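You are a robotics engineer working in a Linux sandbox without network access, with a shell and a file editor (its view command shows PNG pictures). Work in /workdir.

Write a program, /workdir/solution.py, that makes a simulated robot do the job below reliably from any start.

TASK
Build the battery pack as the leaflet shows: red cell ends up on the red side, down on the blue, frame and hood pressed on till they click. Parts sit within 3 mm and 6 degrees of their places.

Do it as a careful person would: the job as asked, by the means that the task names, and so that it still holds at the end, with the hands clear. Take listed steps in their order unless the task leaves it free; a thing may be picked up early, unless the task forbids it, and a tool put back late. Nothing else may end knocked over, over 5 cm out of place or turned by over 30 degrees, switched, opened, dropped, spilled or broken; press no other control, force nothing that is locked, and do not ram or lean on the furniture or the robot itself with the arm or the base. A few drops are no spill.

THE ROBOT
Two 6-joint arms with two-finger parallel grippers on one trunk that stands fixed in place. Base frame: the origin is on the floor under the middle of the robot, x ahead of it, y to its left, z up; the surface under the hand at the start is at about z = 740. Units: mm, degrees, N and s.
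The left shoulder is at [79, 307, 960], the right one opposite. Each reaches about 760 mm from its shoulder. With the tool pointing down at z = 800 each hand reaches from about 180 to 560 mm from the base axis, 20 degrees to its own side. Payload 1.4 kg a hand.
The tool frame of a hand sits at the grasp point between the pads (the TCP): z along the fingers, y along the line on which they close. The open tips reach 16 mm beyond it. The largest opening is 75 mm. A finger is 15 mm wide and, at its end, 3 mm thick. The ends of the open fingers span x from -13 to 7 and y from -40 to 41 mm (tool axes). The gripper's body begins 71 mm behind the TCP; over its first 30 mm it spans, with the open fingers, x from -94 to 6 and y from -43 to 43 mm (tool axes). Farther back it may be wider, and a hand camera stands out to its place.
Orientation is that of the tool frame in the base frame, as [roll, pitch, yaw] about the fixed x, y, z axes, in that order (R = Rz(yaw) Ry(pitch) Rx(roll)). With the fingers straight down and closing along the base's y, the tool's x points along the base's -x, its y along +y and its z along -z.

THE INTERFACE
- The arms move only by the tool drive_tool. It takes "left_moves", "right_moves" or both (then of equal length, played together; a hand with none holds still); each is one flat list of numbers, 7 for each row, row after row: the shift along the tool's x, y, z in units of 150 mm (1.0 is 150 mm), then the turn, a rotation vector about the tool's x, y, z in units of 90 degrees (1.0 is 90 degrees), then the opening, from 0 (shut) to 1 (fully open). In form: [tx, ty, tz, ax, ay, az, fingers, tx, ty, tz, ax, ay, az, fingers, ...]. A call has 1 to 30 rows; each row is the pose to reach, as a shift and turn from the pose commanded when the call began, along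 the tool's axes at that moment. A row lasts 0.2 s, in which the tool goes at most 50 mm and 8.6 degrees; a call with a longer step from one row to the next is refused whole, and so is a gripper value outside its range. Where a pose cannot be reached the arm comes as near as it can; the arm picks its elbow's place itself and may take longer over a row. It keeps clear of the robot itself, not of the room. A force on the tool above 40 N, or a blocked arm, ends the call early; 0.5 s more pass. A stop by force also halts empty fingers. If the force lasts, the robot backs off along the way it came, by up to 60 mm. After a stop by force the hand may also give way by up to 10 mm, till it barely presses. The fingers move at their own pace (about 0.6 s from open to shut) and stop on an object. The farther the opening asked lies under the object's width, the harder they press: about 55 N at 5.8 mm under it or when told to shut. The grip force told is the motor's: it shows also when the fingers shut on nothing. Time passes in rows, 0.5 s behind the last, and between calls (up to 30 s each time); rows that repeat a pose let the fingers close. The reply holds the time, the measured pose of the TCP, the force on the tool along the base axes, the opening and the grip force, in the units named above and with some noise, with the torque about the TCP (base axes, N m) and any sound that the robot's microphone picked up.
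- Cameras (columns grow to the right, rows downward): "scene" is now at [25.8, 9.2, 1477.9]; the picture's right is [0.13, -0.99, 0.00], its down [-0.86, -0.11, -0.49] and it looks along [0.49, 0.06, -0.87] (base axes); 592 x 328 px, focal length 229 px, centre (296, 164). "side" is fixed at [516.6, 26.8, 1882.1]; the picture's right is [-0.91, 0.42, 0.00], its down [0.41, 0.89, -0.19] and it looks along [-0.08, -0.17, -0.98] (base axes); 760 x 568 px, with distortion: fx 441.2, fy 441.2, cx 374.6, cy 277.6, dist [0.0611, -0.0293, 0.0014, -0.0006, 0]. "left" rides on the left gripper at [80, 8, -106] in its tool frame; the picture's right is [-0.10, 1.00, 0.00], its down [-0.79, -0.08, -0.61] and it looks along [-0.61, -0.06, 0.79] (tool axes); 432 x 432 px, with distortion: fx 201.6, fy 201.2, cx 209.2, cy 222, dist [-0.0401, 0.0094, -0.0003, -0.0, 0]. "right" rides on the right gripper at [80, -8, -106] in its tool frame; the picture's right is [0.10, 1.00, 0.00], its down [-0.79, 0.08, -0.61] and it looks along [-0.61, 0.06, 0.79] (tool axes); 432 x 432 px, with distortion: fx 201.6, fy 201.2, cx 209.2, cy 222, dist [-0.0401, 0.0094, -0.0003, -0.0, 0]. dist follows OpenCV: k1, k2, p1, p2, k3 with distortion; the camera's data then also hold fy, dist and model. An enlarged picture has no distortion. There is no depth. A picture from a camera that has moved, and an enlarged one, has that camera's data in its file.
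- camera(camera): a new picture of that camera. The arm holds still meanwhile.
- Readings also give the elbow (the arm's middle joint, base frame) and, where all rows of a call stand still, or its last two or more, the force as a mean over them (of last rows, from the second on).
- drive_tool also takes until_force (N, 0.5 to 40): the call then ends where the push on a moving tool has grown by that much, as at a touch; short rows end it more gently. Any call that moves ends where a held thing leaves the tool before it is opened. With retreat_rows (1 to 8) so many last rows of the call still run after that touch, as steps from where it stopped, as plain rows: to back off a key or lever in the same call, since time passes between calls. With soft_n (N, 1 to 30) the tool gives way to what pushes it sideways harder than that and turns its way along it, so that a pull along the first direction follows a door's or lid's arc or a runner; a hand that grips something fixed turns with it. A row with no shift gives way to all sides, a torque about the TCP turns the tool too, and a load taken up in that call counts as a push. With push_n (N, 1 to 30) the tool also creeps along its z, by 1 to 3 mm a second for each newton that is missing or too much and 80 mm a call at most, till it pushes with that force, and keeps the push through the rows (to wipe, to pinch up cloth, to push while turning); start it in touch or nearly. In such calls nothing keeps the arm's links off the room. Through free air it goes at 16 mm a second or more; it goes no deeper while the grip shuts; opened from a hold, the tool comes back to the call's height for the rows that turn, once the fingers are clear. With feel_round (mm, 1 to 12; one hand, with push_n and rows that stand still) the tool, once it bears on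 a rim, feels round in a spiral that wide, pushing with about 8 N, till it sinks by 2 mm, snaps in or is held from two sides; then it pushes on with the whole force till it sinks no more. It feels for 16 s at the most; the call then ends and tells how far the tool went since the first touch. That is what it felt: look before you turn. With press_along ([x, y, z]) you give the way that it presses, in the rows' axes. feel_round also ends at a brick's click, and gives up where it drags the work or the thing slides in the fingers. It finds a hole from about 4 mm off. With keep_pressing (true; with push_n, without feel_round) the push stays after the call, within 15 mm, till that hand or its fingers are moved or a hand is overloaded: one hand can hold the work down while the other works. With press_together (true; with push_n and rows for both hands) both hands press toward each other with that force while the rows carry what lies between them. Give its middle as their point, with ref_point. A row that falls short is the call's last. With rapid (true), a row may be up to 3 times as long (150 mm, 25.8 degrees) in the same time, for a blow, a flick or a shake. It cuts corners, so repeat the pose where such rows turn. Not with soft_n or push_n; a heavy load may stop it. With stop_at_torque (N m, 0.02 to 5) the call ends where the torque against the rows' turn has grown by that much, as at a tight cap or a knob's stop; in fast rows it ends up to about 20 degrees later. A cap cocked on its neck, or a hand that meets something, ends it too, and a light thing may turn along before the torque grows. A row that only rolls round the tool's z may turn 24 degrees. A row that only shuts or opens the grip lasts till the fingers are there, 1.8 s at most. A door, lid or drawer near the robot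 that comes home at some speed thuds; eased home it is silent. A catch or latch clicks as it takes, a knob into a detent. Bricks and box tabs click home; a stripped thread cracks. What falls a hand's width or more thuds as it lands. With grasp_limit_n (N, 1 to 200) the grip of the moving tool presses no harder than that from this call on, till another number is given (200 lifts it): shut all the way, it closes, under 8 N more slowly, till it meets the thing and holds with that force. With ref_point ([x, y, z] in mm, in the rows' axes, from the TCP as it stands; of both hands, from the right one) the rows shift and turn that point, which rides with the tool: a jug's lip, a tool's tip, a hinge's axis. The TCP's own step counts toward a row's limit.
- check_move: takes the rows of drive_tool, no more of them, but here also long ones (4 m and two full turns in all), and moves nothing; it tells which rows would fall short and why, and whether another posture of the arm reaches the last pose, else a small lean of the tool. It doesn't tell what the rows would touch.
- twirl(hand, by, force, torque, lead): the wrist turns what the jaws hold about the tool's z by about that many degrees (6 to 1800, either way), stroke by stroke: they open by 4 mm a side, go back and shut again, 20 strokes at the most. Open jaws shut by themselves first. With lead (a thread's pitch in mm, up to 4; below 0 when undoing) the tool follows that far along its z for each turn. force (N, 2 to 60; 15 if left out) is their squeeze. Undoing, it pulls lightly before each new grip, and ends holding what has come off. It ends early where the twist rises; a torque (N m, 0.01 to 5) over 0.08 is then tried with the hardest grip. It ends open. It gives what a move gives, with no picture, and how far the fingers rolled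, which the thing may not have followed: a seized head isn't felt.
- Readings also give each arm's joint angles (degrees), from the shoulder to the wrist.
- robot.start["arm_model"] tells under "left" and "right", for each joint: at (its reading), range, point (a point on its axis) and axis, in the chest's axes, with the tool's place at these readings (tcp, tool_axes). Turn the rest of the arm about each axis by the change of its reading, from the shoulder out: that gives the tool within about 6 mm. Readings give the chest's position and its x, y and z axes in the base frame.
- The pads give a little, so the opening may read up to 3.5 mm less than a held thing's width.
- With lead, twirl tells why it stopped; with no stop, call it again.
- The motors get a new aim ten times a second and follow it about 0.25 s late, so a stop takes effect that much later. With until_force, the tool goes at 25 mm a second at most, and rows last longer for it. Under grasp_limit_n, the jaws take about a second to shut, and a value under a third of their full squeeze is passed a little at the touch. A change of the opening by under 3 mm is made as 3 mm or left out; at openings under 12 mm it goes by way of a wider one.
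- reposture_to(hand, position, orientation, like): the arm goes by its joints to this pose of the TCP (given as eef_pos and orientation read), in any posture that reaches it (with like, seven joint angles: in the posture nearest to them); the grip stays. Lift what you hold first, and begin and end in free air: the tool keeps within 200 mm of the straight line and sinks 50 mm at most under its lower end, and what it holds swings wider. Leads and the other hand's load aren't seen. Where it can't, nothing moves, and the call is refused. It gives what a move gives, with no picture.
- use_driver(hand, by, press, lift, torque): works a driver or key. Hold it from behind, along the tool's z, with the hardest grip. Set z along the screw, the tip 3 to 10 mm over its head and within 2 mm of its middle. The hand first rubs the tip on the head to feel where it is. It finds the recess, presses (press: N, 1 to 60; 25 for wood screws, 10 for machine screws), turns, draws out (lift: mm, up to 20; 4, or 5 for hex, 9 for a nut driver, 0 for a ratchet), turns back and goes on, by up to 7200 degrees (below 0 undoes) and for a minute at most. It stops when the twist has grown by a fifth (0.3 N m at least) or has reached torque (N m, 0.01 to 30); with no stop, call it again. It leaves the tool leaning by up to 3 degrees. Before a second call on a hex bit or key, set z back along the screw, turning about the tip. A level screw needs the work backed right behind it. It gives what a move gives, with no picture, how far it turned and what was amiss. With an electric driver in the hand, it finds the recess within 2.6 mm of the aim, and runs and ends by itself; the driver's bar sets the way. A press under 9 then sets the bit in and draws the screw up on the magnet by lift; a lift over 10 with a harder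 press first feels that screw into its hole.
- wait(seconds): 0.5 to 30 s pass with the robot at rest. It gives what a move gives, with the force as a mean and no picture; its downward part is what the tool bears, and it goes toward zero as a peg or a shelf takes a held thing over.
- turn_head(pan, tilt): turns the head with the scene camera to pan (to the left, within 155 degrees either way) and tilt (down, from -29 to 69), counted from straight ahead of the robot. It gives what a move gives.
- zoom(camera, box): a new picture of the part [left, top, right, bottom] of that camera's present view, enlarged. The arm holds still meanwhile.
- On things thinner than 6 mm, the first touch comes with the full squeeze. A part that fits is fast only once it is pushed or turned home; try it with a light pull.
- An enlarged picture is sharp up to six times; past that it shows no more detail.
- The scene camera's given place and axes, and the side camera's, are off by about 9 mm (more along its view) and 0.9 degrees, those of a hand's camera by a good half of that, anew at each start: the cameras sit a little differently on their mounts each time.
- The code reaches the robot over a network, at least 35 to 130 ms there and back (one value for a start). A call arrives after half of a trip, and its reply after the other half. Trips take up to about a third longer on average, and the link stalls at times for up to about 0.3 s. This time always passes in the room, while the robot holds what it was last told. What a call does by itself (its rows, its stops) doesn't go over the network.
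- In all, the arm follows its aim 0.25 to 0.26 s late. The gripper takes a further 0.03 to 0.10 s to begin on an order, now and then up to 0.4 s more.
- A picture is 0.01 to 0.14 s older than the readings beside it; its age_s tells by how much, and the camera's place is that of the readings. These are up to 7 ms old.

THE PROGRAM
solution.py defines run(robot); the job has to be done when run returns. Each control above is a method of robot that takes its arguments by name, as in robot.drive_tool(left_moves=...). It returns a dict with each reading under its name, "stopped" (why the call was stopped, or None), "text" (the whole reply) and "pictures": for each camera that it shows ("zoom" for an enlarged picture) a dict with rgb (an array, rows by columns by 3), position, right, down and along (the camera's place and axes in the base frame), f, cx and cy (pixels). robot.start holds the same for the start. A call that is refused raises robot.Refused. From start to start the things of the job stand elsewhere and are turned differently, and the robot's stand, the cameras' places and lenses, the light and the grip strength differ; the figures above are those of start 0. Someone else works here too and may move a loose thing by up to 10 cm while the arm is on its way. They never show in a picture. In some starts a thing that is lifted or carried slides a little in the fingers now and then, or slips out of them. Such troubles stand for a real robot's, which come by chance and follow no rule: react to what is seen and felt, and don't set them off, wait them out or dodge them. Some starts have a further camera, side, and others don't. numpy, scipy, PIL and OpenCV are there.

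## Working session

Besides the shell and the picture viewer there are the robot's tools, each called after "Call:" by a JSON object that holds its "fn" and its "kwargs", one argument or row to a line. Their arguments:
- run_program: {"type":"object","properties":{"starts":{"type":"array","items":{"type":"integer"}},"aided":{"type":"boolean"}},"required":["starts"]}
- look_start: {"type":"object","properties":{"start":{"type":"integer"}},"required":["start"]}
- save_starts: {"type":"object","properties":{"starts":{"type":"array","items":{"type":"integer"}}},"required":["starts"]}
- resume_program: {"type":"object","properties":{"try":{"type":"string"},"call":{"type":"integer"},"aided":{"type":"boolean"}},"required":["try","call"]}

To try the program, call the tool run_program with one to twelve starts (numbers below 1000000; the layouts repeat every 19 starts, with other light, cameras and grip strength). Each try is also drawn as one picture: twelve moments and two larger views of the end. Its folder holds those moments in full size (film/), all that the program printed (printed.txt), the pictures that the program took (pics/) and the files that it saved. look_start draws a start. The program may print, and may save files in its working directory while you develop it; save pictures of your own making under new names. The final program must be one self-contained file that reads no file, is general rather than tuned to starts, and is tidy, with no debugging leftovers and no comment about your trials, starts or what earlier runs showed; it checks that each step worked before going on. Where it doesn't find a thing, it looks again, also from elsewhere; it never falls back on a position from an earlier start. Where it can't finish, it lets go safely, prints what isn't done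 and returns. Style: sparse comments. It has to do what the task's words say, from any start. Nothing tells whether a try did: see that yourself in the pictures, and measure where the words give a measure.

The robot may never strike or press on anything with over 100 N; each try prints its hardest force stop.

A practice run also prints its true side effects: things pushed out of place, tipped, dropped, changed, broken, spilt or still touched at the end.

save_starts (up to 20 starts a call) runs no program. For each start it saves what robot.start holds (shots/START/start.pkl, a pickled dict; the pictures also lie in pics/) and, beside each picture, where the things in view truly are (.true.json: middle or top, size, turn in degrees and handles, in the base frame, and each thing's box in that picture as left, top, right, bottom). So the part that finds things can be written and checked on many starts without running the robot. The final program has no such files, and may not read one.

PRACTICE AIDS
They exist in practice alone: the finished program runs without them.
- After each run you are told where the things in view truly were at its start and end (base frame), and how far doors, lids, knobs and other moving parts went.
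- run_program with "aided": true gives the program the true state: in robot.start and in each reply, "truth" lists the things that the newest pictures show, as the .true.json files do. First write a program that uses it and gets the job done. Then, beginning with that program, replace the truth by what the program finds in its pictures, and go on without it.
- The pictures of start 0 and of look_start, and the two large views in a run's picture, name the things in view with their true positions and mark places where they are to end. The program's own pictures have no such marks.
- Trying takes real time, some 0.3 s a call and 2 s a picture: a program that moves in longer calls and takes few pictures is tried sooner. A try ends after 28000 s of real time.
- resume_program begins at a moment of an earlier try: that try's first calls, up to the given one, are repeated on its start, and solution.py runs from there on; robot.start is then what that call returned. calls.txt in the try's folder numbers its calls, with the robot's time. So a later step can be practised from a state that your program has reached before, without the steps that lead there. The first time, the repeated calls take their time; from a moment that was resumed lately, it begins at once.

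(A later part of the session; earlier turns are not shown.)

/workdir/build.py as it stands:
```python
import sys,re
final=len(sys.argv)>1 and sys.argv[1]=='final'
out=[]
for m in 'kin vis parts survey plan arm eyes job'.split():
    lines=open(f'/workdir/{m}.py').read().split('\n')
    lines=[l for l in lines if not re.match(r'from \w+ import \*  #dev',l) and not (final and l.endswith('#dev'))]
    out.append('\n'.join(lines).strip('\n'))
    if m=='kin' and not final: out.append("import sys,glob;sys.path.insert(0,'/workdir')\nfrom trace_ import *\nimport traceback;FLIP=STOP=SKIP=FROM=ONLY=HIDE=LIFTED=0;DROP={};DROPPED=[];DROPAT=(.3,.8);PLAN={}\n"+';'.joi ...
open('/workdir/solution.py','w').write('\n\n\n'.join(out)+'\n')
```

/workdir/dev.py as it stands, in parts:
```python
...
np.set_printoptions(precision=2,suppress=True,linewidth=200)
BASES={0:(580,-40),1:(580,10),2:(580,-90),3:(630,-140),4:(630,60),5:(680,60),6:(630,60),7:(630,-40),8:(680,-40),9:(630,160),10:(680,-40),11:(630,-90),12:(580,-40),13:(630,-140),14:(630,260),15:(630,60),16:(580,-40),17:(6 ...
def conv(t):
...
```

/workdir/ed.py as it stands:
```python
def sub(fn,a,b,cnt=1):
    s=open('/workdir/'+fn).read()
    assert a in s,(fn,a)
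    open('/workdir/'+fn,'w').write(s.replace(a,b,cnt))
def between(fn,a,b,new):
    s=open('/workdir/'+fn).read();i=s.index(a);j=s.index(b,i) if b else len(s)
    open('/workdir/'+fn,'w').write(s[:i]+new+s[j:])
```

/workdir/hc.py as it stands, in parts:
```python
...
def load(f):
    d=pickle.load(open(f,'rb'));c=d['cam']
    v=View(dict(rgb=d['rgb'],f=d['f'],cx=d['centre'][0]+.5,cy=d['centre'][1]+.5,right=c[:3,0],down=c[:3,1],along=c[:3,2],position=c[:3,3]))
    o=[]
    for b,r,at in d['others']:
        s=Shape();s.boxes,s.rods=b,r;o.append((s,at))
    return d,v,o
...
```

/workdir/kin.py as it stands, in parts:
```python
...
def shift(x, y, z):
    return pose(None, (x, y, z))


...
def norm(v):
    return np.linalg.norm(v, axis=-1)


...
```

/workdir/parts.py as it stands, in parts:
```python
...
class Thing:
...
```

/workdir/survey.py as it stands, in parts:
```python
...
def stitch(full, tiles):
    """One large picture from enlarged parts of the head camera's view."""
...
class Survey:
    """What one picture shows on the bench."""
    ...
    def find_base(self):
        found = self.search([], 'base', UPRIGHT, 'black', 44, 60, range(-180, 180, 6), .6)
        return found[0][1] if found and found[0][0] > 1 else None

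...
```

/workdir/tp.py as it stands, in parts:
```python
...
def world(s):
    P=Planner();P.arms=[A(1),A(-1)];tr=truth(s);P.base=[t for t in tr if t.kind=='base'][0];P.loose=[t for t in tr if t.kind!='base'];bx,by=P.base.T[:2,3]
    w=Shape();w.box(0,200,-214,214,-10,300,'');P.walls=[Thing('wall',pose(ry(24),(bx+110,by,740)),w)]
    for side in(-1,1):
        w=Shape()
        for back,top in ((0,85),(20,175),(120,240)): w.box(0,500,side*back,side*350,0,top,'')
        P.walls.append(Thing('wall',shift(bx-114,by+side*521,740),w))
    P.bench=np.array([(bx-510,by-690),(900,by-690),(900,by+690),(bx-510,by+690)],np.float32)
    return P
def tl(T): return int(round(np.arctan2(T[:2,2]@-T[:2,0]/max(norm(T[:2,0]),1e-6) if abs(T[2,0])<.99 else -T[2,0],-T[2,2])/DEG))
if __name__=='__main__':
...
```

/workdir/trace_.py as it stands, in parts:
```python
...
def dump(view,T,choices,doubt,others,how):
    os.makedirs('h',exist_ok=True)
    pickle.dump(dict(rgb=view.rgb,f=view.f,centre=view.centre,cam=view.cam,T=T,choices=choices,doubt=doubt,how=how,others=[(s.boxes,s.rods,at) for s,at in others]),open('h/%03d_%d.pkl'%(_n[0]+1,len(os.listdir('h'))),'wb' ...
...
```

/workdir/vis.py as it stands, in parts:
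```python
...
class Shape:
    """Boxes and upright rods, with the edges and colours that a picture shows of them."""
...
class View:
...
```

```bash
cd /workdir; cat > wl.py <<'E'
from tp import *
out={}
for f in sorted(glob.glob('runs/0[456]*_start*/survey0.pkl'))[::-1]:
    L=int(f.split('start')[1].split('/')[0])%19
    if L in out: continue
    d=pickle.load(open(f,'rb'));S=Survey(View(stitch(*d[:2])));b=S.find_base()
    if not b or len(S.walls)<3: continue
    d=np.array(BASES[L])-b.T[:2,3]
    if norm(d)>40: print('base?',L,b.T[:2,3]);continue
    out[L]=([(shift(*d,0)@w.T,w.shape.boxes) for w in S.walls],cv2.convexHull(S.xy[S.bench].astype(np.float32))+d.astype(np.float32))
    print(L,d.round(),(out[L][0][0][0][:2,3]-BASES[L]).round(),flush=True)
pickle.dump(out,open('walls.pkl','wb'))
E
python3 wl.py | tr '\n' ';'; python3 - <<'E'
from ed import *
sub('tp.py',"    return P\n","""    walls,P.bench=pickle.load(open('/workdir/walls.pkl','rb'))[s%19];P.walls=[]
    for T,boxes in walls:
        w=Shape();w.boxes=boxes;P.walls.append(Thing('wall',T,w))
    return P
""")
E
(for s in 11 30 49 68; do python3 js.py t $s $((s+1)); done > js_a.txt &) ; for s in 87 106 125 144; do python3 js.py t $s $((s+1)); done | cut -c1-300; cut -c1-300 js_a.txt
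```

```text
8 [-27.  -9.] [112.  37.];11 [-15.   2.] [135. 154.];15 [2. 3.] [88. 19.];13 [21. -8.] [136.  88.];10 [-6. -1.] [132.  19.];9 [  5. -13.] [116. 137.];7 [ -0. -19.] [111.  65.];6 [-12.   7.] [105. -97.];5 [ 6. -3.] [ 98. -19.];4 [-12.   1.] [145.  95.];12 [-3.  2.] [95.  2.];3 [ 22. -13.] [118. -75.];2 [-11.   3.] [147.  89.];1 [11.  7.] [ 96. -71.];0 [ -2. -12.] [119.  14.];18 [-14.  -1.] [120. 115.];base? 17 [641.45  64.69];16 [7. 2.] [121.  60.];14 [-5. 23.] [127. -49.];base? 17 [626.68  65.86];base? 17 [624.94  59.06];base? 17 [611.03  65.19];base? 17 [634.49  65.88];17 [  6. -34.] [114.  62.];87 L11 (630, -90) 12 ok 4s mi:R mi:R mi:R pl:R pl:R pl:L fr:R bl:R>R re:R>R bo:R>R ho:R  
106 L11 (630, -90) 12 ok 3s mi:R mi:R mi:L pl:R pl:R pl:L fr:R bl:R>R re:R bo:R>R ho:R  
125 L11 (630, -90) 12 ok 4s mi:R mi:R mi:R pl:R pl:R pl:R fr:R bl:R>R re:R>R bo:R>R ho:R  
144 L11 (630, -90) 12 ok 4s mi:R mi:R mi:L pl:R pl:R pl:L fr:R bl:R>R re:R>R bo:R>R ho:R  
11 L11 (630, -90) 12 ok 4s mi:R mi:R mi:R pl:R pl:R pl:R fr:R bl:R>R re:R>R bo:R>R ho:R  
30 L11 (630, -90) 12 ok 3s mi:R mi:R mi:R pl:R pl:R pl:R fr:R bl:R>R re:R(31)>R bo:R>R ho:R  
49 L11 (630, -90) 12 ok 4s mi:R mi:R mi:L pl:R pl:L pl:L fr:R bl:R>R re:~R>R bo:R>R ho:R  
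```

```bash
cd /workdir; sed -i 's/17:(630,10)/17:(630,60)/' dev.py; python3 - <<'E'
import pickle,numpy as np
d=pickle.load(open('walls.pkl','rb'));w,b=d[17]
for T,_ in w: T[1,3]+=50
d[17]=(w,b+np.float32([0,50]));pickle.dump(d,open('walls.pkl','wb'))
E
(timeout 570 python3 js.py t 0 152 > js_a.txt 2>&1 &) ; timeout 570 python3 js.py s 0 120 > js_b.txt 2>&1; sleep 3; wc -l js_a.txt js_b.txt; grep -h -E "FAIL|Error|\^|~~~|>[^ ]*>[^ ]*>" js_a.txt js_b.txt | cut -c1-330
```

```text
  110 js_a.txt
  120 js_b.txt
  230 total
13 L17 (630, 60) 12 ok 14s mi:L mi:L mi:L pl:L pl:L pl:L fr:L bl:R>L re:L bo:L ho:^^R  
35 L1 (580, 10) 12 ok 22s mi:L mi:L mi:L pl:L pl:L pl:L fr:R bl:R re:~^L>R bo:L ho:L  
54 L5 (680, 60) 12 ok 7s mi:L mi:L mi:L pl:L pl:L pl:L fr:L bl:L re:R>L bo:R>L ho:^R  
58 L9 (630, 160) 12 ok 8s mi:L mi:L mi:L pl:L pl:L pl:L fr:L bl:L re:L bo:L ho:^L  
61 L8 (680, -40) 12 FAIL 2s mi:L mi:L mi:L pl:L pl:R pl:L fr:L bl:[no grip reaches the blue bus bar] [[-0.9, 0.1, 1.7, -0.7, 1.1, 1.9, 8.5, 7.5, 6.2], [-0.5, 1.5, -0.9, -7.2, -2.7, -2.1, -34.5, -3.4, 11.3]]
```

```bash
cd /workdir; python3 build.py dev
```

```text
(no output)
```

Call:
{"fn": "run_program", "kwargs": {
  "starts": [271,275,276,278,279,280,281,282,283,284,285,286]
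}}

```text
start 271: the program ran to its end; ended at 1025 s after 601 calls; force stops 0; side effects: none; picture: runs/072_start271/film.png
truly, at the start (base frame, mm): green pack cell middle [463.0, 456.0, 775.0], turned 21.0 degrees; green pack cell middle [570.0, 77.0, 775.0], turned -16.0 degrees; green pack cell middle [488.0, 143.0, 775.0], turned 130.0 degrees; green pack cell middle [597.0, 266.0, 779.0], turned -103.0 degrees; green pack cell middle [560.0, 326.0, 779.0], turned -103.0 degrees; green pack cell middle [620.0, 364.0, 779.0], turned -103.0 degrees; red bus bar middle [656.0, -124.0, 754.0], turned 67.0 degrees; blue bus bar middle [531.0, -228.0, 754.0], turned -130.0 degrees; green circuit board middle [420.0, 47.0, 749.0], turned -117.0 degrees; white spacer frame middle [445.0, -90.0, 749.0], turned -160.0 degrees; clear pack hood middle [372.0, -341.0, 773.0], turned -20.0 degrees; thing middle [619.0, -545.0, 779.0], turned -90.0 degrees; yellow cell holder middle [584.0, 320.0, 751.0], turned -103.0 degrees
truly, at the end (base frame, mm): green pack cell middle [667.0, 86.0, 789.0], turned -17.0 degrees; green pack cell middle [667.0, 60.0, 789.0], turned -28.0 degrees; green pack cell middle [667.0, 34.0, 789.0], turned 128.0 degrees; green pack cell middle [693.0, 86.0, 789.0], turned -124.0 degrees; green pack cell middle [693.0, 60.0, 789.0], turned -130.0 degrees; green pack cell middle [693.0, 34.0, 789.0], turned -152.0 degrees; red bus bar middle [666.0, 61.0, 838.0], turned -90.0 degrees; blue bus bar middle [692.0, 61.0, 838.0], turned -90.0 degrees; green circuit board middle [678.0, 61.0, 842.0], turned -90.0 degrees; white spacer frame middle [679.0, 60.0, 822.0], turned -90.0 degrees; clear pack hood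 middle [679.0, 60.0, 824.0], turned 91.0 degrees
Setback: the red bus bar is not where it was
The pack is built.

start 275: the program ran to its end; ended at 875 s after 484 calls; force stops 0; side effects: none; picture: runs/072_start275/film.png
truly, at the start (base frame, mm): green pack cell middle [554.0, 284.0, 775.0], turned 102.0 degrees; green pack cell middle [416.0, 232.0, 775.0], turned -115.0 degrees; green pack cell middle [469.0, 256.0, 775.0], turned 156.0 degrees; green pack cell middle [493.0, 349.0, 779.0], turned -92.0 degrees; green pack cell middle [445.0, 400.0, 779.0], turned -92.0 degrees; green pack cell middle [496.0, 449.0, 779.0], turned -92.0 degrees; red bus bar middle [321.0, -124.0, 754.0], turned -107.0 degrees; blue bus bar middle [497.0, -40.0, 754.0], turned -93.0 degrees; green circuit board middle [485.0, 139.0, 749.0], turned -84.0 degrees; white spacer frame middle [354.0, 146.0, 749.0], turned 36.0 degrees; clear pack hood middle [728.0, -62.0, 773.0], turned -97.0 degrees; yellow cell holder middle [470.0, 400.0, 751.0], turned -92.0 degrees
truly, at the end (base frame, mm): green pack cell middle [617.0, 160.0, 789.0], turned 82.0 degrees; green pack cell middle [617.0, 134.0, 789.0], turned -124.0 degrees; green pack cell middle [617.0, 186.0, 789.0], turned 156.0 degrees; green pack cell middle [643.0, 134.0, 789.0], turned -122.0 degrees; green pack cell middle [643.0, 186.0, 789.0], turned -112.0 degrees; green pack cell middle [643.0, 160.0, 789.0], turned -122.0 degrees; red bus bar middle [617.0, 161.0, 838.0], turned -90.0 degrees; blue bus bar middle [643.0, 161.0, 838.0], turned -89.0 degrees; green circuit board middle [630.0, 161.0, 842.0], turned -91.0 degrees; white spacer frame middle [630.0, 160.0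, 822.0], turned 90.0 degrees; clear pack hood middle [630.0, 160.0, 824.0], turned 91.0 degrees
The pack is built.

start 276: the program ran to its end; ended at 1116 s after 656 calls; force stops 0; side effects: none; picture: runs/072_start276/film.png
truly, at the start (base frame, mm): green pack cell middle [582.0, 251.0, 775.0], turned -121.0 degrees; green pack cell middle [750.0, 132.0, 775.0], turned -93.0 degrees; green pack cell middle [451.0, 7.0, 775.0], turned 155.0 degrees; green pack cell middle [506.0, 183.0, 779.0], turned -64.0 degrees; green pack cell middle [439.0, 206.0, 779.0], turned -64.0 degrees; green pack cell middle [462.0, 273.0, 779.0], turned -64.0 degrees; red bus bar middle [556.0, -474.0, 754.0], turned -166.0 degrees; blue bus bar middle [500.0, -395.0, 754.0], turned -14.0 degrees; green circuit board middle [559.0, -295.0, 749.0], turned -23.0 degrees; white spacer frame middle [511.0, -170.0, 749.0], turned -5.0 degrees; clear pack hood middle [710.0, -235.0, 773.0], turned -21.0 degrees; yellow cell holder middle [462.0, 217.0, 751.0], turned -64.0 degrees; thing middle [621.0, 565.0, 778.0], turned -90.0 degrees
truly, at the end (base frame, mm): green pack cell middle [666.0, -67.0, 789.0], turned -109.0 degrees; green pack cell middle [666.0, -15.0, 789.0], turned -112.0 degrees; green pack cell middle [666.0, -41.0, 789.0], turned 135.0 degrees; green pack cell middle [693.0, -67.0, 789.0], turned -93.0 degrees; green pack cell middle [692.0, -41.0, 789.0], turned -94.0 degrees; green pack cell middle [692.0, -15.0, 789.0], turned -96.0 degrees; red bus bar middle [666.0, -41.0, 838.0], turned -90.0 degrees; blue bus bar middle [692.0, -41.0, 838.0], turned -90.0 degrees; green circuit board middle [679.0, -42.0, 842.0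], turned -90.0 degrees; white spacer frame middle [679.0, -41.0, 822.0], turned 90.0 degrees; clear pack hood middle [679.0, -41.0, 824.0], turned 90.0 degrees
Setback: the hood is not where it was
The pack is built.

start 278: the program ran to its end; ended at 1061 s after 559 calls; force stops 0; side effects: none; picture: runs/072_start278/film.png
truly, at the start (base frame, mm): green pack cell middle [563.0, 60.0, 775.0], turned 19.0 degrees; green pack cell middle [483.0, -40.0, 775.0], turned 91.0 degrees; green pack cell middle [500.0, 65.0, 775.0], turned 178.0 degrees; green pack cell middle [484.0, 221.0, 779.0], turned -105.0 degrees; green pack cell middle [449.0, 282.0, 779.0], turned -105.0 degrees; green pack cell middle [510.0, 317.0, 779.0], turned -105.0 degrees; red bus bar middle [419.0, -493.0, 754.0], turned 51.0 degrees; blue bus bar middle [369.0, -95.0, 754.0], turned -14.0 degrees; green circuit board middle [398.0, -294.0, 749.0], turned 60.0 degrees; white spacer frame middle [552.0, -215.0, 749.0], turned 150.0 degrees; clear pack hood middle [642.0, -390.0, 773.0], turned 73.0 degrees; yellow cell holder middle [473.0, 275.0, 751.0], turned -105.0 degrees; thing middle [521.0, 565.0, 778.0], turned -90.0 degrees; pack base middle [580.0, -40.0, 781.0], turned -90.0 degrees; thing middle [627.0, 565.0, 778.0], turned -90.0 degrees
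truly, at the end (base frame, mm): green pack cell middle [567.0, -40.0, 789.0], turned 34.0 degrees; green pack cell middle [567.0, -66.0, 789.0], turned 81.0 degrees; green pack cell middle [567.0, -13.0, 789.0], turned 178.0 degrees; green pack cell middle [593.0, -40.0, 789.0], turned -146.0 degrees; green pack cell middle [593.0, -65.0, 789.0], turned -134.0 degrees; green pack cell middle [593.0, -13.0, 789.0], turned -133.0 degrees; red bus bar middle [567.0, -39.0, 838.0], turned -91.0 degrees; blue bus bar middle [593.0, -39.0, 838.0], turned -90.0 degrees; green circuit board middle [580.0, -39.0, 842.0], turned -90.0 degrees; white spacer frame middle [580.0, -40.0, 822.0], turned 89.0 degrees; clear pack hood middle [580.0, -40.0, 824.0], turned 90.0 degrees
The pack is built.

start 279: the program ran to its end; ended at 880 s after 489 calls; force stops 0; side effects: none; picture: runs/072_start279/film.png
truly, at the start (base frame, mm): green pack cell middle [629.0, 63.0, 775.0], turned -51.0 degrees; green pack cell middle [489.0, 49.0, 775.0], turned -92.0 degrees; green pack cell middle [595.0, 12.0, 775.0], turned 7.0 degrees; green pack cell middle [521.0, 113.0, 779.0], turned -83.0 degrees; green pack cell middle [466.0, 156.0, 779.0], turned -83.0 degrees; green pack cell middle [510.0, 212.0, 779.0], turned -83.0 degrees; red bus bar middle [507.0, -421.0, 754.0], turned 54.0 degrees; blue bus bar middle [647.0, -311.0, 754.0], turned -69.0 degrees; green circuit board middle [482.0, -96.0, 749.0], turned -117.0 degrees; white spacer frame middle [333.0, -116.0, 749.0], turned 115.0 degrees; clear pack hood middle [331.0, -307.0, 773.0], turned 85.0 degrees; thing middle [571.0, 465.0, 778.0], turned -90.0 degrees; yellow cell holder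 middle [490.0, 159.0, 751.0], turned -83.0 degrees; pack base middle [630.0, -140.0, 781.0], turned -90.0 degrees; thing middle [571.0, 675.0, 778.0], turned -90.0 degrees; thing middle [677.0, 465.0, 778.0], turned -90.0 degrees
truly, at the end (base frame, mm): green pack cell middle [617.0, -114.0, 789.0], turned -59.0 degrees; green pack cell middle [617.0, -140.0, 789.0], turned -110.0 degrees; green pack cell middle [617.0, -166.0, 789.0], turned -12.0 degrees; green pack cell middle [643.0, -166.0, 789.0], turned -102.0 degrees; green pack cell middle [643.0, -140.0, 789.0], turned -124.0 degrees; green pack cell middle [643.0, -114.0, 789.0], turned -115.0 degrees; red bus bar middle [617.0, -140.0, 838.0], turned -91.0 degrees; blue bus bar middle [643.0, -140.0, 838.0], turned -91.0 degrees; green circuit board middle [631.0, -140.0, 842.0], turned -90.0 degrees; white spacer frame middle [630.0, -140.0, 822.0], turned 90.0 degrees; clear pack hood middle [630.0, -140.0, 824.0], turned 90.0 degrees
Setback: the red bus bar is not where it was
The pack is built.

start 280: the program ran to its end; ended at 973 s after 518 calls; force stops 0; side effects: none; picture: runs/072_start280/film.png
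truly, at the start (base frame, mm): green pack cell middle [528.0, 654.0, 775.0], turned -154.0 degrees; green pack cell middle [516.0, 372.0, 775.0], turned 18.0 degrees; green pack cell middle [406.0, 261.0, 775.0], turned -151.0 degrees; green pack cell middle [428.0, 398.0, 779.0], turned -87.0 degrees; green pack cell middle [376.0, 446.0, 779.0], turned -87.0 degrees; green pack cell middle [423.0, 498.0, 779.0], turned -87.0 degrees; red bus bar middle [458.0, -92.0, 754.0], turned 68.0 degrees; blue bus bar middle [402.0, 161.0, 754.0], turned 95.0 degrees; green circuit board middle [499.0, 69.0, 749.0], turned -23.0 degrees; white spacer frame middle [538.0, -87.0, 749.0], turned -97.0 degrees; clear pack hood middle [739.0, -105.0, 773.0], turned -34.0 degrees; yellow cell holder middle [401.0, 447.0, 751.0], turned -87.0 degrees; pack base middle [630.0, 260.0, 781.0], turned -90.0 degrees
truly, at the end (base frame, mm): green pack cell middle [617.0, 286.0, 789.0], turned 168.0 degrees; green pack cell middle [617.0, 260.0, 789.0], turned 8.0 degrees; green pack cell middle [617.0, 234.0, 789.0], turned -142.0 degrees; green pack cell middle [643.0, 234.0, 789.0], turned -102.0 degrees; green pack cell middle [643.0, 286.0, 789.0], turned -121.0 degrees; green pack cell middle [643.0, 260.0, 789.0], turned -102.0 degrees; red bus bar middle [617.0, 260.0, 838.0], turned -91.0 degrees; blue bus bar middle [643.0, 260.0, 838.0], turned -90.0 degrees; green circuit board middle [630.0, 260.0, 842.0], turned -90.0 degrees; white spacer frame middle [630.0, 260.0, 822.0], turned -90.0 degrees; clear pack hood middle [630.0, 260.0, 824.0], turned 89.0 degrees
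The pack is built.

start 281: the program ran to its end; ended at 896 s after 497 calls; force stops 0; side effects: none; picture: runs/072_start281/film.png
truly, at the start (base frame, mm): green pack cell middle [671.0, 223.0, 775.0], turned -95.0 degrees; green pack cell middle [615.0, 352.0, 775.0], turned -135.0 degrees; green pack cell middle [359.0, 362.0, 775.0], turned 93.0 degrees; green pack cell middle [526.0, 289.0, 779.0], turned -98.0 degrees; green pack cell middle [483.0, 345.0, 779.0], turned -98.0 degrees; green pack cell middle [540.0, 388.0, 779.0], turned -98.0 degrees; red bus bar middle [414.0, -347.0, 754.0], turned -61.0 degrees; blue bus bar middle [394.0, -82.0, 754.0], turned -5.0 degrees; green circuit board middle [489.0, 135.0, 749.0], turned -141.0 degrees; white spacer frame middle [535.0, -107.0, 749.0], turned -142.0 degrees; clear pack hood middle [553.0, -250.0, 773.0], turned -48.0 degrees; thing middle [569.0, -545.0, 779.0], turned -90.0 degrees; yellow cell holder middle [508.0, 342.0, 751.0], turned -98.0 degrees; thing middle [571.0, 665.0, 778.0], turned -90.0 degrees
truly, at the end (base frame, mm): green pack cell middle [617.0, 34.0, 789.0], turned -118.0 degrees; green pack cell middle [616.0, 60.0, 789.0], turned -167.0 degrees; green pack cell middle [617.0, 86.0, 789.0], turned 34.0 degrees; green pack cell middle [642.0, 60.0, 789.0], turned -124.0 degrees; green pack cell middle [642.0, 34.0, 789.0], turned -144.0 degrees; green pack cell middle [643.0, 86.0, 789.0], turned -125.0 degrees; red bus bar middle [616.0, 61.0, 838.0], turned -90.0 degrees; blue bus bar middle [642.0, 61.0, 838.0], turned -90.0 degrees; green circuit board middle [628.0, 61.0, 842.0], turned -90.0 degrees; white spacer frame middle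 [630.0, 60.0, 822.0], turned -90.0 degrees; clear pack hood middle [630.0, 60.0, 824.0], turned 90.0 degrees
The pack is built.

start 282: the program ran to its end; ended at 1027 s after 573 calls; force stops 0; side effects: none; picture: runs/072_start282/film.png
truly, at the start (base frame, mm): green pack cell middle [399.0, 304.0, 775.0], turned -75.0 degrees; green pack cell middle [427.0, 19.0, 775.0], turned 3.0 degrees; green pack cell middle [450.0, -63.0, 775.0], turned -168.0 degrees; green pack cell middle [618.0, 187.0, 779.0], turned -67.0 degrees; green pack cell middle [552.0, 213.0, 779.0], turned -67.0 degrees; green pack cell middle [578.0, 279.0, 779.0], turned -67.0 degrees; red bus bar middle [437.0, -468.0, 754.0], turned 68.0 degrees; blue bus bar middle [398.0, -294.0, 754.0], turned 86.0 degrees; green circuit board middle [314.0, -45.0, 749.0], turned 83.0 degrees; white spacer frame middle [534.0, -278.0, 749.0], turned -86.0 degrees; clear pack hood middle [663.0, -275.0, 773.0], turned 9.0 degrees; thing middle [521.0, 565.0, 778.0], turned -90.0 degrees; pack base middle [580.0, -40.0, 781.0], turned -90.0 degrees; thing middle [627.0, 565.0, 778.0], turned -90.0 degrees; yellow cell holder middle [575.0, 223.0, 751.0], turned -67.0 degrees
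truly, at the end (base frame, mm): green pack cell middle [567.0, -15.0, 789.0], turned -103.0 degrees; green pack cell middle [567.0, -41.0, 789.0], turned -8.0 degrees; green pack cell middle [567.0, -67.0, 789.0], turned -169.0 degrees; green pack cell middle [593.0, -66.0, 789.0], turned -102.0 degrees; green pack cell middle [593.0, -40.0, 789.0], turned -83.0 degrees; green pack cell middle [593.0, -15.0, 789.0], turned -104.0 degrees; red bus bar middle [567.0, -41.0, 838.0], turned -90.0 degrees; blue bus bar middle [593.0, -41.0, 838.0], turned -90.0 degrees; green circuit board middle [580.0, -42.0, 842.0], turned -90.0 degrees; white spacer frame middle [580.0, -41.0, 822.0], turned -90.0 degrees; clear pack hood middle [580.0, -41.0, 824.0], turned 90.0 degrees
The pack is built.

start 283: the program ran to its end; ended at 868 s after 509 calls; force stops 0; side effects: none; picture: runs/072_start283/film.png
truly, at the start (base frame, mm): green pack cell middle [520.0, 97.0, 775.0], turned -70.0 degrees; green pack cell middle [518.0, 197.0, 775.0], turned -157.0 degrees; green pack cell middle [540.0, -17.0, 775.0], turned -53.0 degrees; green pack cell middle [582.0, 299.0, 779.0], turned -75.0 degrees; green pack cell middle [521.0, 334.0, 779.0], turned -75.0 degrees; green pack cell middle [556.0, 395.0, 779.0], turned -75.0 degrees; red bus bar middle [404.0, -360.0, 754.0], turned -142.0 degrees; blue bus bar middle [495.0, -65.0, 754.0], turned 9.0 degrees; green circuit board middle [437.0, 41.0, 749.0], turned -104.0 degrees; white spacer frame middle [416.0, -208.0, 749.0], turned -7.0 degrees; clear pack hood middle [652.0, -211.0, 773.0], turned -111.0 degrees; yellow cell holder middle [545.0, 341.0, 751.0], turned -75.0 degrees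; pack base middle [630.0, 60.0, 781.0], turned -90.0 degrees
truly, at the end (base frame, mm): green pack cell middle [616.0, 60.0, 789.0], turned -70.0 degrees; green pack cell middle [616.0, 34.0, 789.0], turned -177.0 degrees; green pack cell middle [617.0, 86.0, 789.0], turned -42.0 degrees; green pack cell middle [642.0, 34.0, 789.0], turned -123.0 degrees; green pack cell middle [642.0, 60.0, 789.0], turned -101.0 degrees; green pack cell middle [643.0, 86.0, 789.0], turned -104.0 degrees; red bus bar middle [616.0, 61.0, 838.0], turned -90.0 degrees; blue bus bar middle [643.0, 60.0, 838.0], turned -91.0 degrees; green circuit board middle [629.0, 61.0, 842.0], turned -90.0 degrees; white spacer frame middle [629.0, 60.0, 822.0], turned 90.0 degrees; clear pack hood middle [629.0, 60.0, 824.0], turned 90.0 degrees
The pack is built.

start 284: the program ran to its end; ended at 1131 s after 603 calls; force stops 0; side effects: none; picture: runs/072_start284/film.png
truly, at the start (base frame, mm): green pack cell middle [517.0, 149.0, 775.0], turned 120.0 degrees; green pack cell middle [606.0, 273.0, 775.0], turned -102.0 degrees; green pack cell middle [410.0, 202.0, 775.0], turned -2.0 degrees; green pack cell middle [484.0, 305.0, 779.0], turned -69.0 degrees; green pack cell middle [419.0, 334.0, 779.0], turned -69.0 degrees; green pack cell middle [449.0, 399.0, 779.0], turned -69.0 degrees; red bus bar middle [560.0, -198.0, 754.0], turned -32.0 degrees; blue bus bar middle [467.0, 69.0, 754.0], turned 79.0 degrees; green circuit board middle [375.0, 55.0, 749.0], turned 120.0 degrees; white spacer frame middle [368.0, -119.0, 749.0], turned -165.0 degrees; clear pack hood middle [668.0, -365.0, 773.0], turned -34.0 degrees; yellow cell holder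 middle [443.0, 343.0, 751.0], turned -69.0 degrees; thing middle [571.0, 665.0, 778.0], turned -90.0 degrees; pack base middle [630.0, 60.0, 781.0], turned -90.0 degrees
truly, at the end (base frame, mm): green pack cell middle [617.0, 34.0, 789.0], turned 100.0 degrees; green pack cell middle [617.0, 60.0, 789.0], turned -124.0 degrees; green pack cell middle [617.0, 86.0, 789.0], turned -2.0 degrees; green pack cell middle [643.0, 34.0, 789.0], turned -101.0 degrees; green pack cell middle [643.0, 86.0, 789.0], turned -101.0 degrees; green pack cell middle [643.0, 60.0, 789.0], turned -101.0 degrees; red bus bar middle [617.0, 60.0, 838.0], turned -90.0 degrees; blue bus bar middle [643.0, 60.0, 838.0], turned -89.0 degrees; green circuit board middle [630.0, 60.0, 842.0], turned -90.0 degrees; white spacer frame middle [630.0, 60.0, 822.0], turned -90.0 degrees; clear pack hood middle [630.0, 60.0, 824.0], turned 90.0 degrees
Setback: the fingers missed the frame
Setback: the left arm was stopped
The pack is built.

start 285: the program ran to its end; ended at 922 s after 518 calls; force stops 0; side effects: none; picture: runs/072_start285/film.png
truly, at the start (base frame, mm): green pack cell middle [613.0, 86.0, 775.0], turned -39.0 degrees; green pack cell middle [519.0, 355.0, 775.0], turned -179.0 degrees; green pack cell middle [417.0, -35.0, 775.0], turned 68.0 degrees; green pack cell middle [500.0, 143.0, 779.0], turned -95.0 degrees; green pack cell middle [454.0, 197.0, 779.0], turned -95.0 degrees; green pack cell middle [508.0, 242.0, 779.0], turned -95.0 degrees; red bus bar middle [463.0, -233.0, 754.0], turned -24.0 degrees; blue bus bar middle [423.0, -150.0, 754.0], turned -162.0 degrees; green circuit board middle [425.0, -397.0, 749.0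], turned 97.0 degrees; white spacer frame middle [318.0, 59.0, 749.0], turned -158.0 degrees; clear pack hood middle [553.0, -473.0, 773.0], turned 1.0 degrees; thing middle [521.0, 565.0, 778.0], turned -90.0 degrees; yellow cell holder middle [479.0, 195.0, 751.0], turned -95.0 degrees; thing middle [627.0, 565.0, 778.0], turned -90.0 degrees; thing middle [519.0, -645.0, 779.0], turned -90.0 degrees
truly, at the end (base frame, mm): green pack cell middle [567.0, -66.0, 789.0], turned -50.0 degrees; green pack cell middle [567.0, -40.0, 789.0], turned 141.0 degrees; green pack cell middle [567.0, -14.0, 789.0], turned 58.0 degrees; green pack cell middle [593.0, -40.0, 789.0], turned -121.0 degrees; green pack cell middle [593.0, -66.0, 789.0], turned -125.0 degrees; green pack cell middle [593.0, -14.0, 789.0], turned -115.0 degrees; red bus bar middle [567.0, -40.0, 838.0], turned -90.0 degrees; blue bus bar middle [593.0, -40.0, 838.0], turned -90.0 degrees; green circuit board middle [580.0, -40.0, 842.0], turned -90.0 degrees; white spacer frame middle [580.0, -40.0, 822.0], turned -90.0 degrees; clear pack hood middle [580.0, -40.0, 824.0], turned 91.0 degrees
The pack is built.

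start 286: the program ran to its end; ended at 810 s after 452 calls; force stops 0; side effects: none; picture: runs/072_start286/film.png
truly, at the start (base frame, mm): green pack cell middle [473.0, 95.0, 775.0], turned -139.0 degrees; green pack cell middle [627.0, 187.0, 775.0], turned -171.0 degrees; green pack cell middle [333.0, -35.0, 775.0], turned 83.0 degrees; green pack cell middle [441.0, 266.0, 779.0], turned -70.0 degrees; green pack cell middle [377.0, 296.0, 779.0], turned -70.0 degrees; green pack cell middle [407.0, 360.0, 779.0], turned -70.0 degrees; red bus bar middle [471.0, -81.0, 754.0], turned -29.0 degrees; blue bus bar middle [641.0, -379.0, 754.0], turned 163.0 degrees; green circuit board middle [579.0, -251.0, 749.0], turned -173.0 degrees; white spacer frame middle [264.0, -144.0, 749.0], turned 89.0 degrees; clear pack hood middle [449.0, -201.0, 773.0], turned 154.0 degrees; yellow cell holder middle [401.0, 304.0, 751.0], turned -70.0 degrees; pack base middle [580.0, 10.0, 781.0], turned -90.0 degrees; thing middle [519.0, -595.0, 779.0], turned -90.0 degrees; thing middle [627.0, -595.0, 779.0], turned -90.0 degrees
truly, at the end (base frame, mm): green pack cell middle [567.0, 11.0, 789.0], turned -140.0 degrees; green pack cell middle [567.0, -16.0, 789.0], turned 168.0 degrees; green pack cell middle [567.0, 36.0, 789.0], turned 103.0 degrees; green pack cell middle [593.0, 11.0, 789.0], turned -108.0 degrees; green pack cell middle [593.0, 37.0, 789.0], turned -80.0 degrees; green pack cell middle [593.0, -16.0, 789.0], turned -100.0 degrees; red bus bar middle [567.0, 10.0, 838.0], turned -89.0 degrees; blue bus bar middle [592.0, 10.0, 838.0], turned -89.0 degrees; green circuit board middle [579.0, 10.0, 842.0], turned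 -90.0 degrees; white spacer frame middle [580.0, 10.0, 822.0], turned 91.0 degrees; clear pack hood middle [580.0, 10.0, 824.0], turned 90.0 degrees
The pack is built.
```

```bash
cd /workdir; mkdir -p old/v072; cp kin.py vis.py parts.py survey.py plan.py arm.py eyes.py job.py old/v072/; for s in 271 276 279 284; do echo == $s; ./lg 072_start$s | grep -B7 -A7 "TROUBLE" | grep -v -E "distrust|truth" | cut -c1-230; done
```

```text
== 271
 see 221 r base q 0.74 moved [-0.44 -1.05 0.93 -0.03 -0.01 -0.15]
 seated 222 blue 0.73 [-1.06 -0.6 -0.06 -0.33 -0.47 0.14]
TAKE red right stage q [18.35 61.07 70.2 6.67 14.61 15.66] cost 18.69 [600.1]
 see 223 r red q 0.32 moved [-30.09 21.47 -41.96 3.88 1.36 -5.78]
 see 224 r red q 0.64 moved [-55.13 -43.87 19.81 3. -4.21 15.53]
 turned 0.58
 GATE 82.48
TROUBLE the red bus bar is not where it was [615.6] 
survey [('holder', [586, 323, 751], 0), ('hood', [374, -348, 773], 89), ('board', [422, 46, 749], 0), ('red', [611, -176, 753], 0)]
TAKE red right stage q [16.35 55.37 76.25 19.55 22.68 35.08] cost 17.64 [630.2]
 see 225 r red q 0.78 moved [1.64 -1.22 -0.54 0.05 -0.97 0.83]
 turned 0.61
== 276
 see 358 l base q 0.76 moved [0.11 0.2 0.19 0.06 0.04 0.03]
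 see 359 l board q 0.72 moved [-0.47 0.47 0.68 -0.5 0.3 -0.3 ]
 inserted [-0.67 -0.96 -0.64 -0.41 0.69 -0.07] [0.1 -0.1 0.5]
 see 360 l base q 0.76 moved [-0.01 0.41 0.12 0.05 0.03 0.01]
 seated 361 board 0.69 [0.4 -0.77 0.11 -0.23 -0.53 0.12]
 handle 362 [0.16332073156113106, 0.52]
 see 363 r hood q 0.29 moved [10.54 -43.03 26.89 -0.46 0.15 -0.94]
TROUBLE the hood is not where it was [857.6] 
survey [('holder', [461, 221, 751], 0), ('hood', [718, -304, 773], 90)]
 handle 364 [0.7238024353569853, 0.52]
 see 365 r hood q 0.72 moved [6.83 0.21 -1.78 -0.57 -0.81 0.43]
TAKE hood right tow q [-2.95 64.83 98.51 -53.72 16.2 96.09] cost 28.86 [895.7]
== 279
 see 190 l blue q 0.77 moved [-0.86 0.78 -1.03 0.28 0.1 -0.97]
 inserted [-0.05 -0.04 1.22 0.69 -0.1 -1.04] [1.5 -0.3 -0.1]
 see 191 l base q 0.72 moved [-0.17 0.58 0.42 -0. 0.03 -0.13]
 seated 192 blue 0.71 [-0.44 0.61 -0.13 0.2 0.15 -1.14]
TAKE red right stage q [-20.64 51.2 79.97 39.86 -17.94 -63. ] cost 16.02 [520.3]
 see 193 r red q 0.03 moved [-27.8 -28.2 -32.09 0.51 -0.89 -22.53]
 see 194 r red q 0.05 moved [31.23 -54.77 -0.51 -0.32 -2.77 -6.91]
TROUBLE the red bus bar is not where it was [536.1] 
survey [('holder', [493, 164, 751], 0), ('hood', [331, -310, 773], 90), ('board', [484, -95, 749], 0), ('red', [561, -475, 753], 0)]
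TAKE red right stage q [-16.29 53.08 83.76 9.41 22.98 30.32] cost 16.46 [547.8]
 see 195 r red q 0.76 moved [1.15 -5.32 -0.77 1.3 0.1 -0.32]
 turned 0.60
== 284
TAKE frame left final q [-43.55 46.28 97.86 -3.84 20.9 23.67] cost 3.34 [415.5]
 see 143 l frame q 0.68 moved [-3.04 5.76 0.98 0.4 1.11 -1.14]
 see 144 l frame q 0.69 moved [0.37 0.22 -0.06 0.18 0.59 0.21]
 servo [0.13 0.23 0.76] 0.35
 see 145 l frame q 0.02 moved [-1.94 -1.54 2.95 0.09 -0.15 0.35]
 servo [-0.39 -0.7 0.62] 0.19
 gripped 0.00 4
TROUBLE the fingers missed the frame [427.6] 
survey [('holder', [445, 349, 752], 0), ('hood', [669, -368, 773], 90), ('red', [563, -200, 753], 0), ('board', [377, 53, 749], 0), ('blue', [471, 68, 753], 0), ('frame',
TAKE frame left final q [-48.34 33.45 127.59 -25.47 20.83 20.3 ] cost 3.19 [443.7]
 see 146 l frame q 0.70 moved [-1.15 2.37 1.51 0.28 0.64 -0.87]
 see 147 l frame q 0.71 moved [0.1 -0.03 -0.15 0.2 0.41 0. ]
--
 servo [-0.47 0.8 0.08] 0.40
 see 232 l board q 0.77 moved [-1.12 -0.52 -0.27 0.46 -0.64 0.24]
 servo [0.84 1.48 -0.05] 0.44
 see 233 l board q 0.78 moved [-0.4 -0.39 -0. 0.29 -0.45 0.03]
 servo [1.51 -0.15 0.59] 0.78
 gripped 20.90 21.80
 TEXT 760.80 stopped in row 15 (left hand): the held thing left the tool; the commanded pose is now the measured one
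TROUBLE the left arm was stopped [760.8] 
survey [('holder', [445, 349, 752], 0), ('hood', [669, -366, 773], 90), ('board', [373, 54, 749], 0)]
TAKE board right stage q [48.8 47.83 86.11 28.84 5.96 18.57] cost 16.10 [775.7]
 see 234 r board q 0.80 moved [-1.98 -4.88 -2.36 -0.24 0.51 1.17]
 see 235 r board q 0.77 moved [0.11 -0.48 -0.15 -0.4 0.55 0.24]
```

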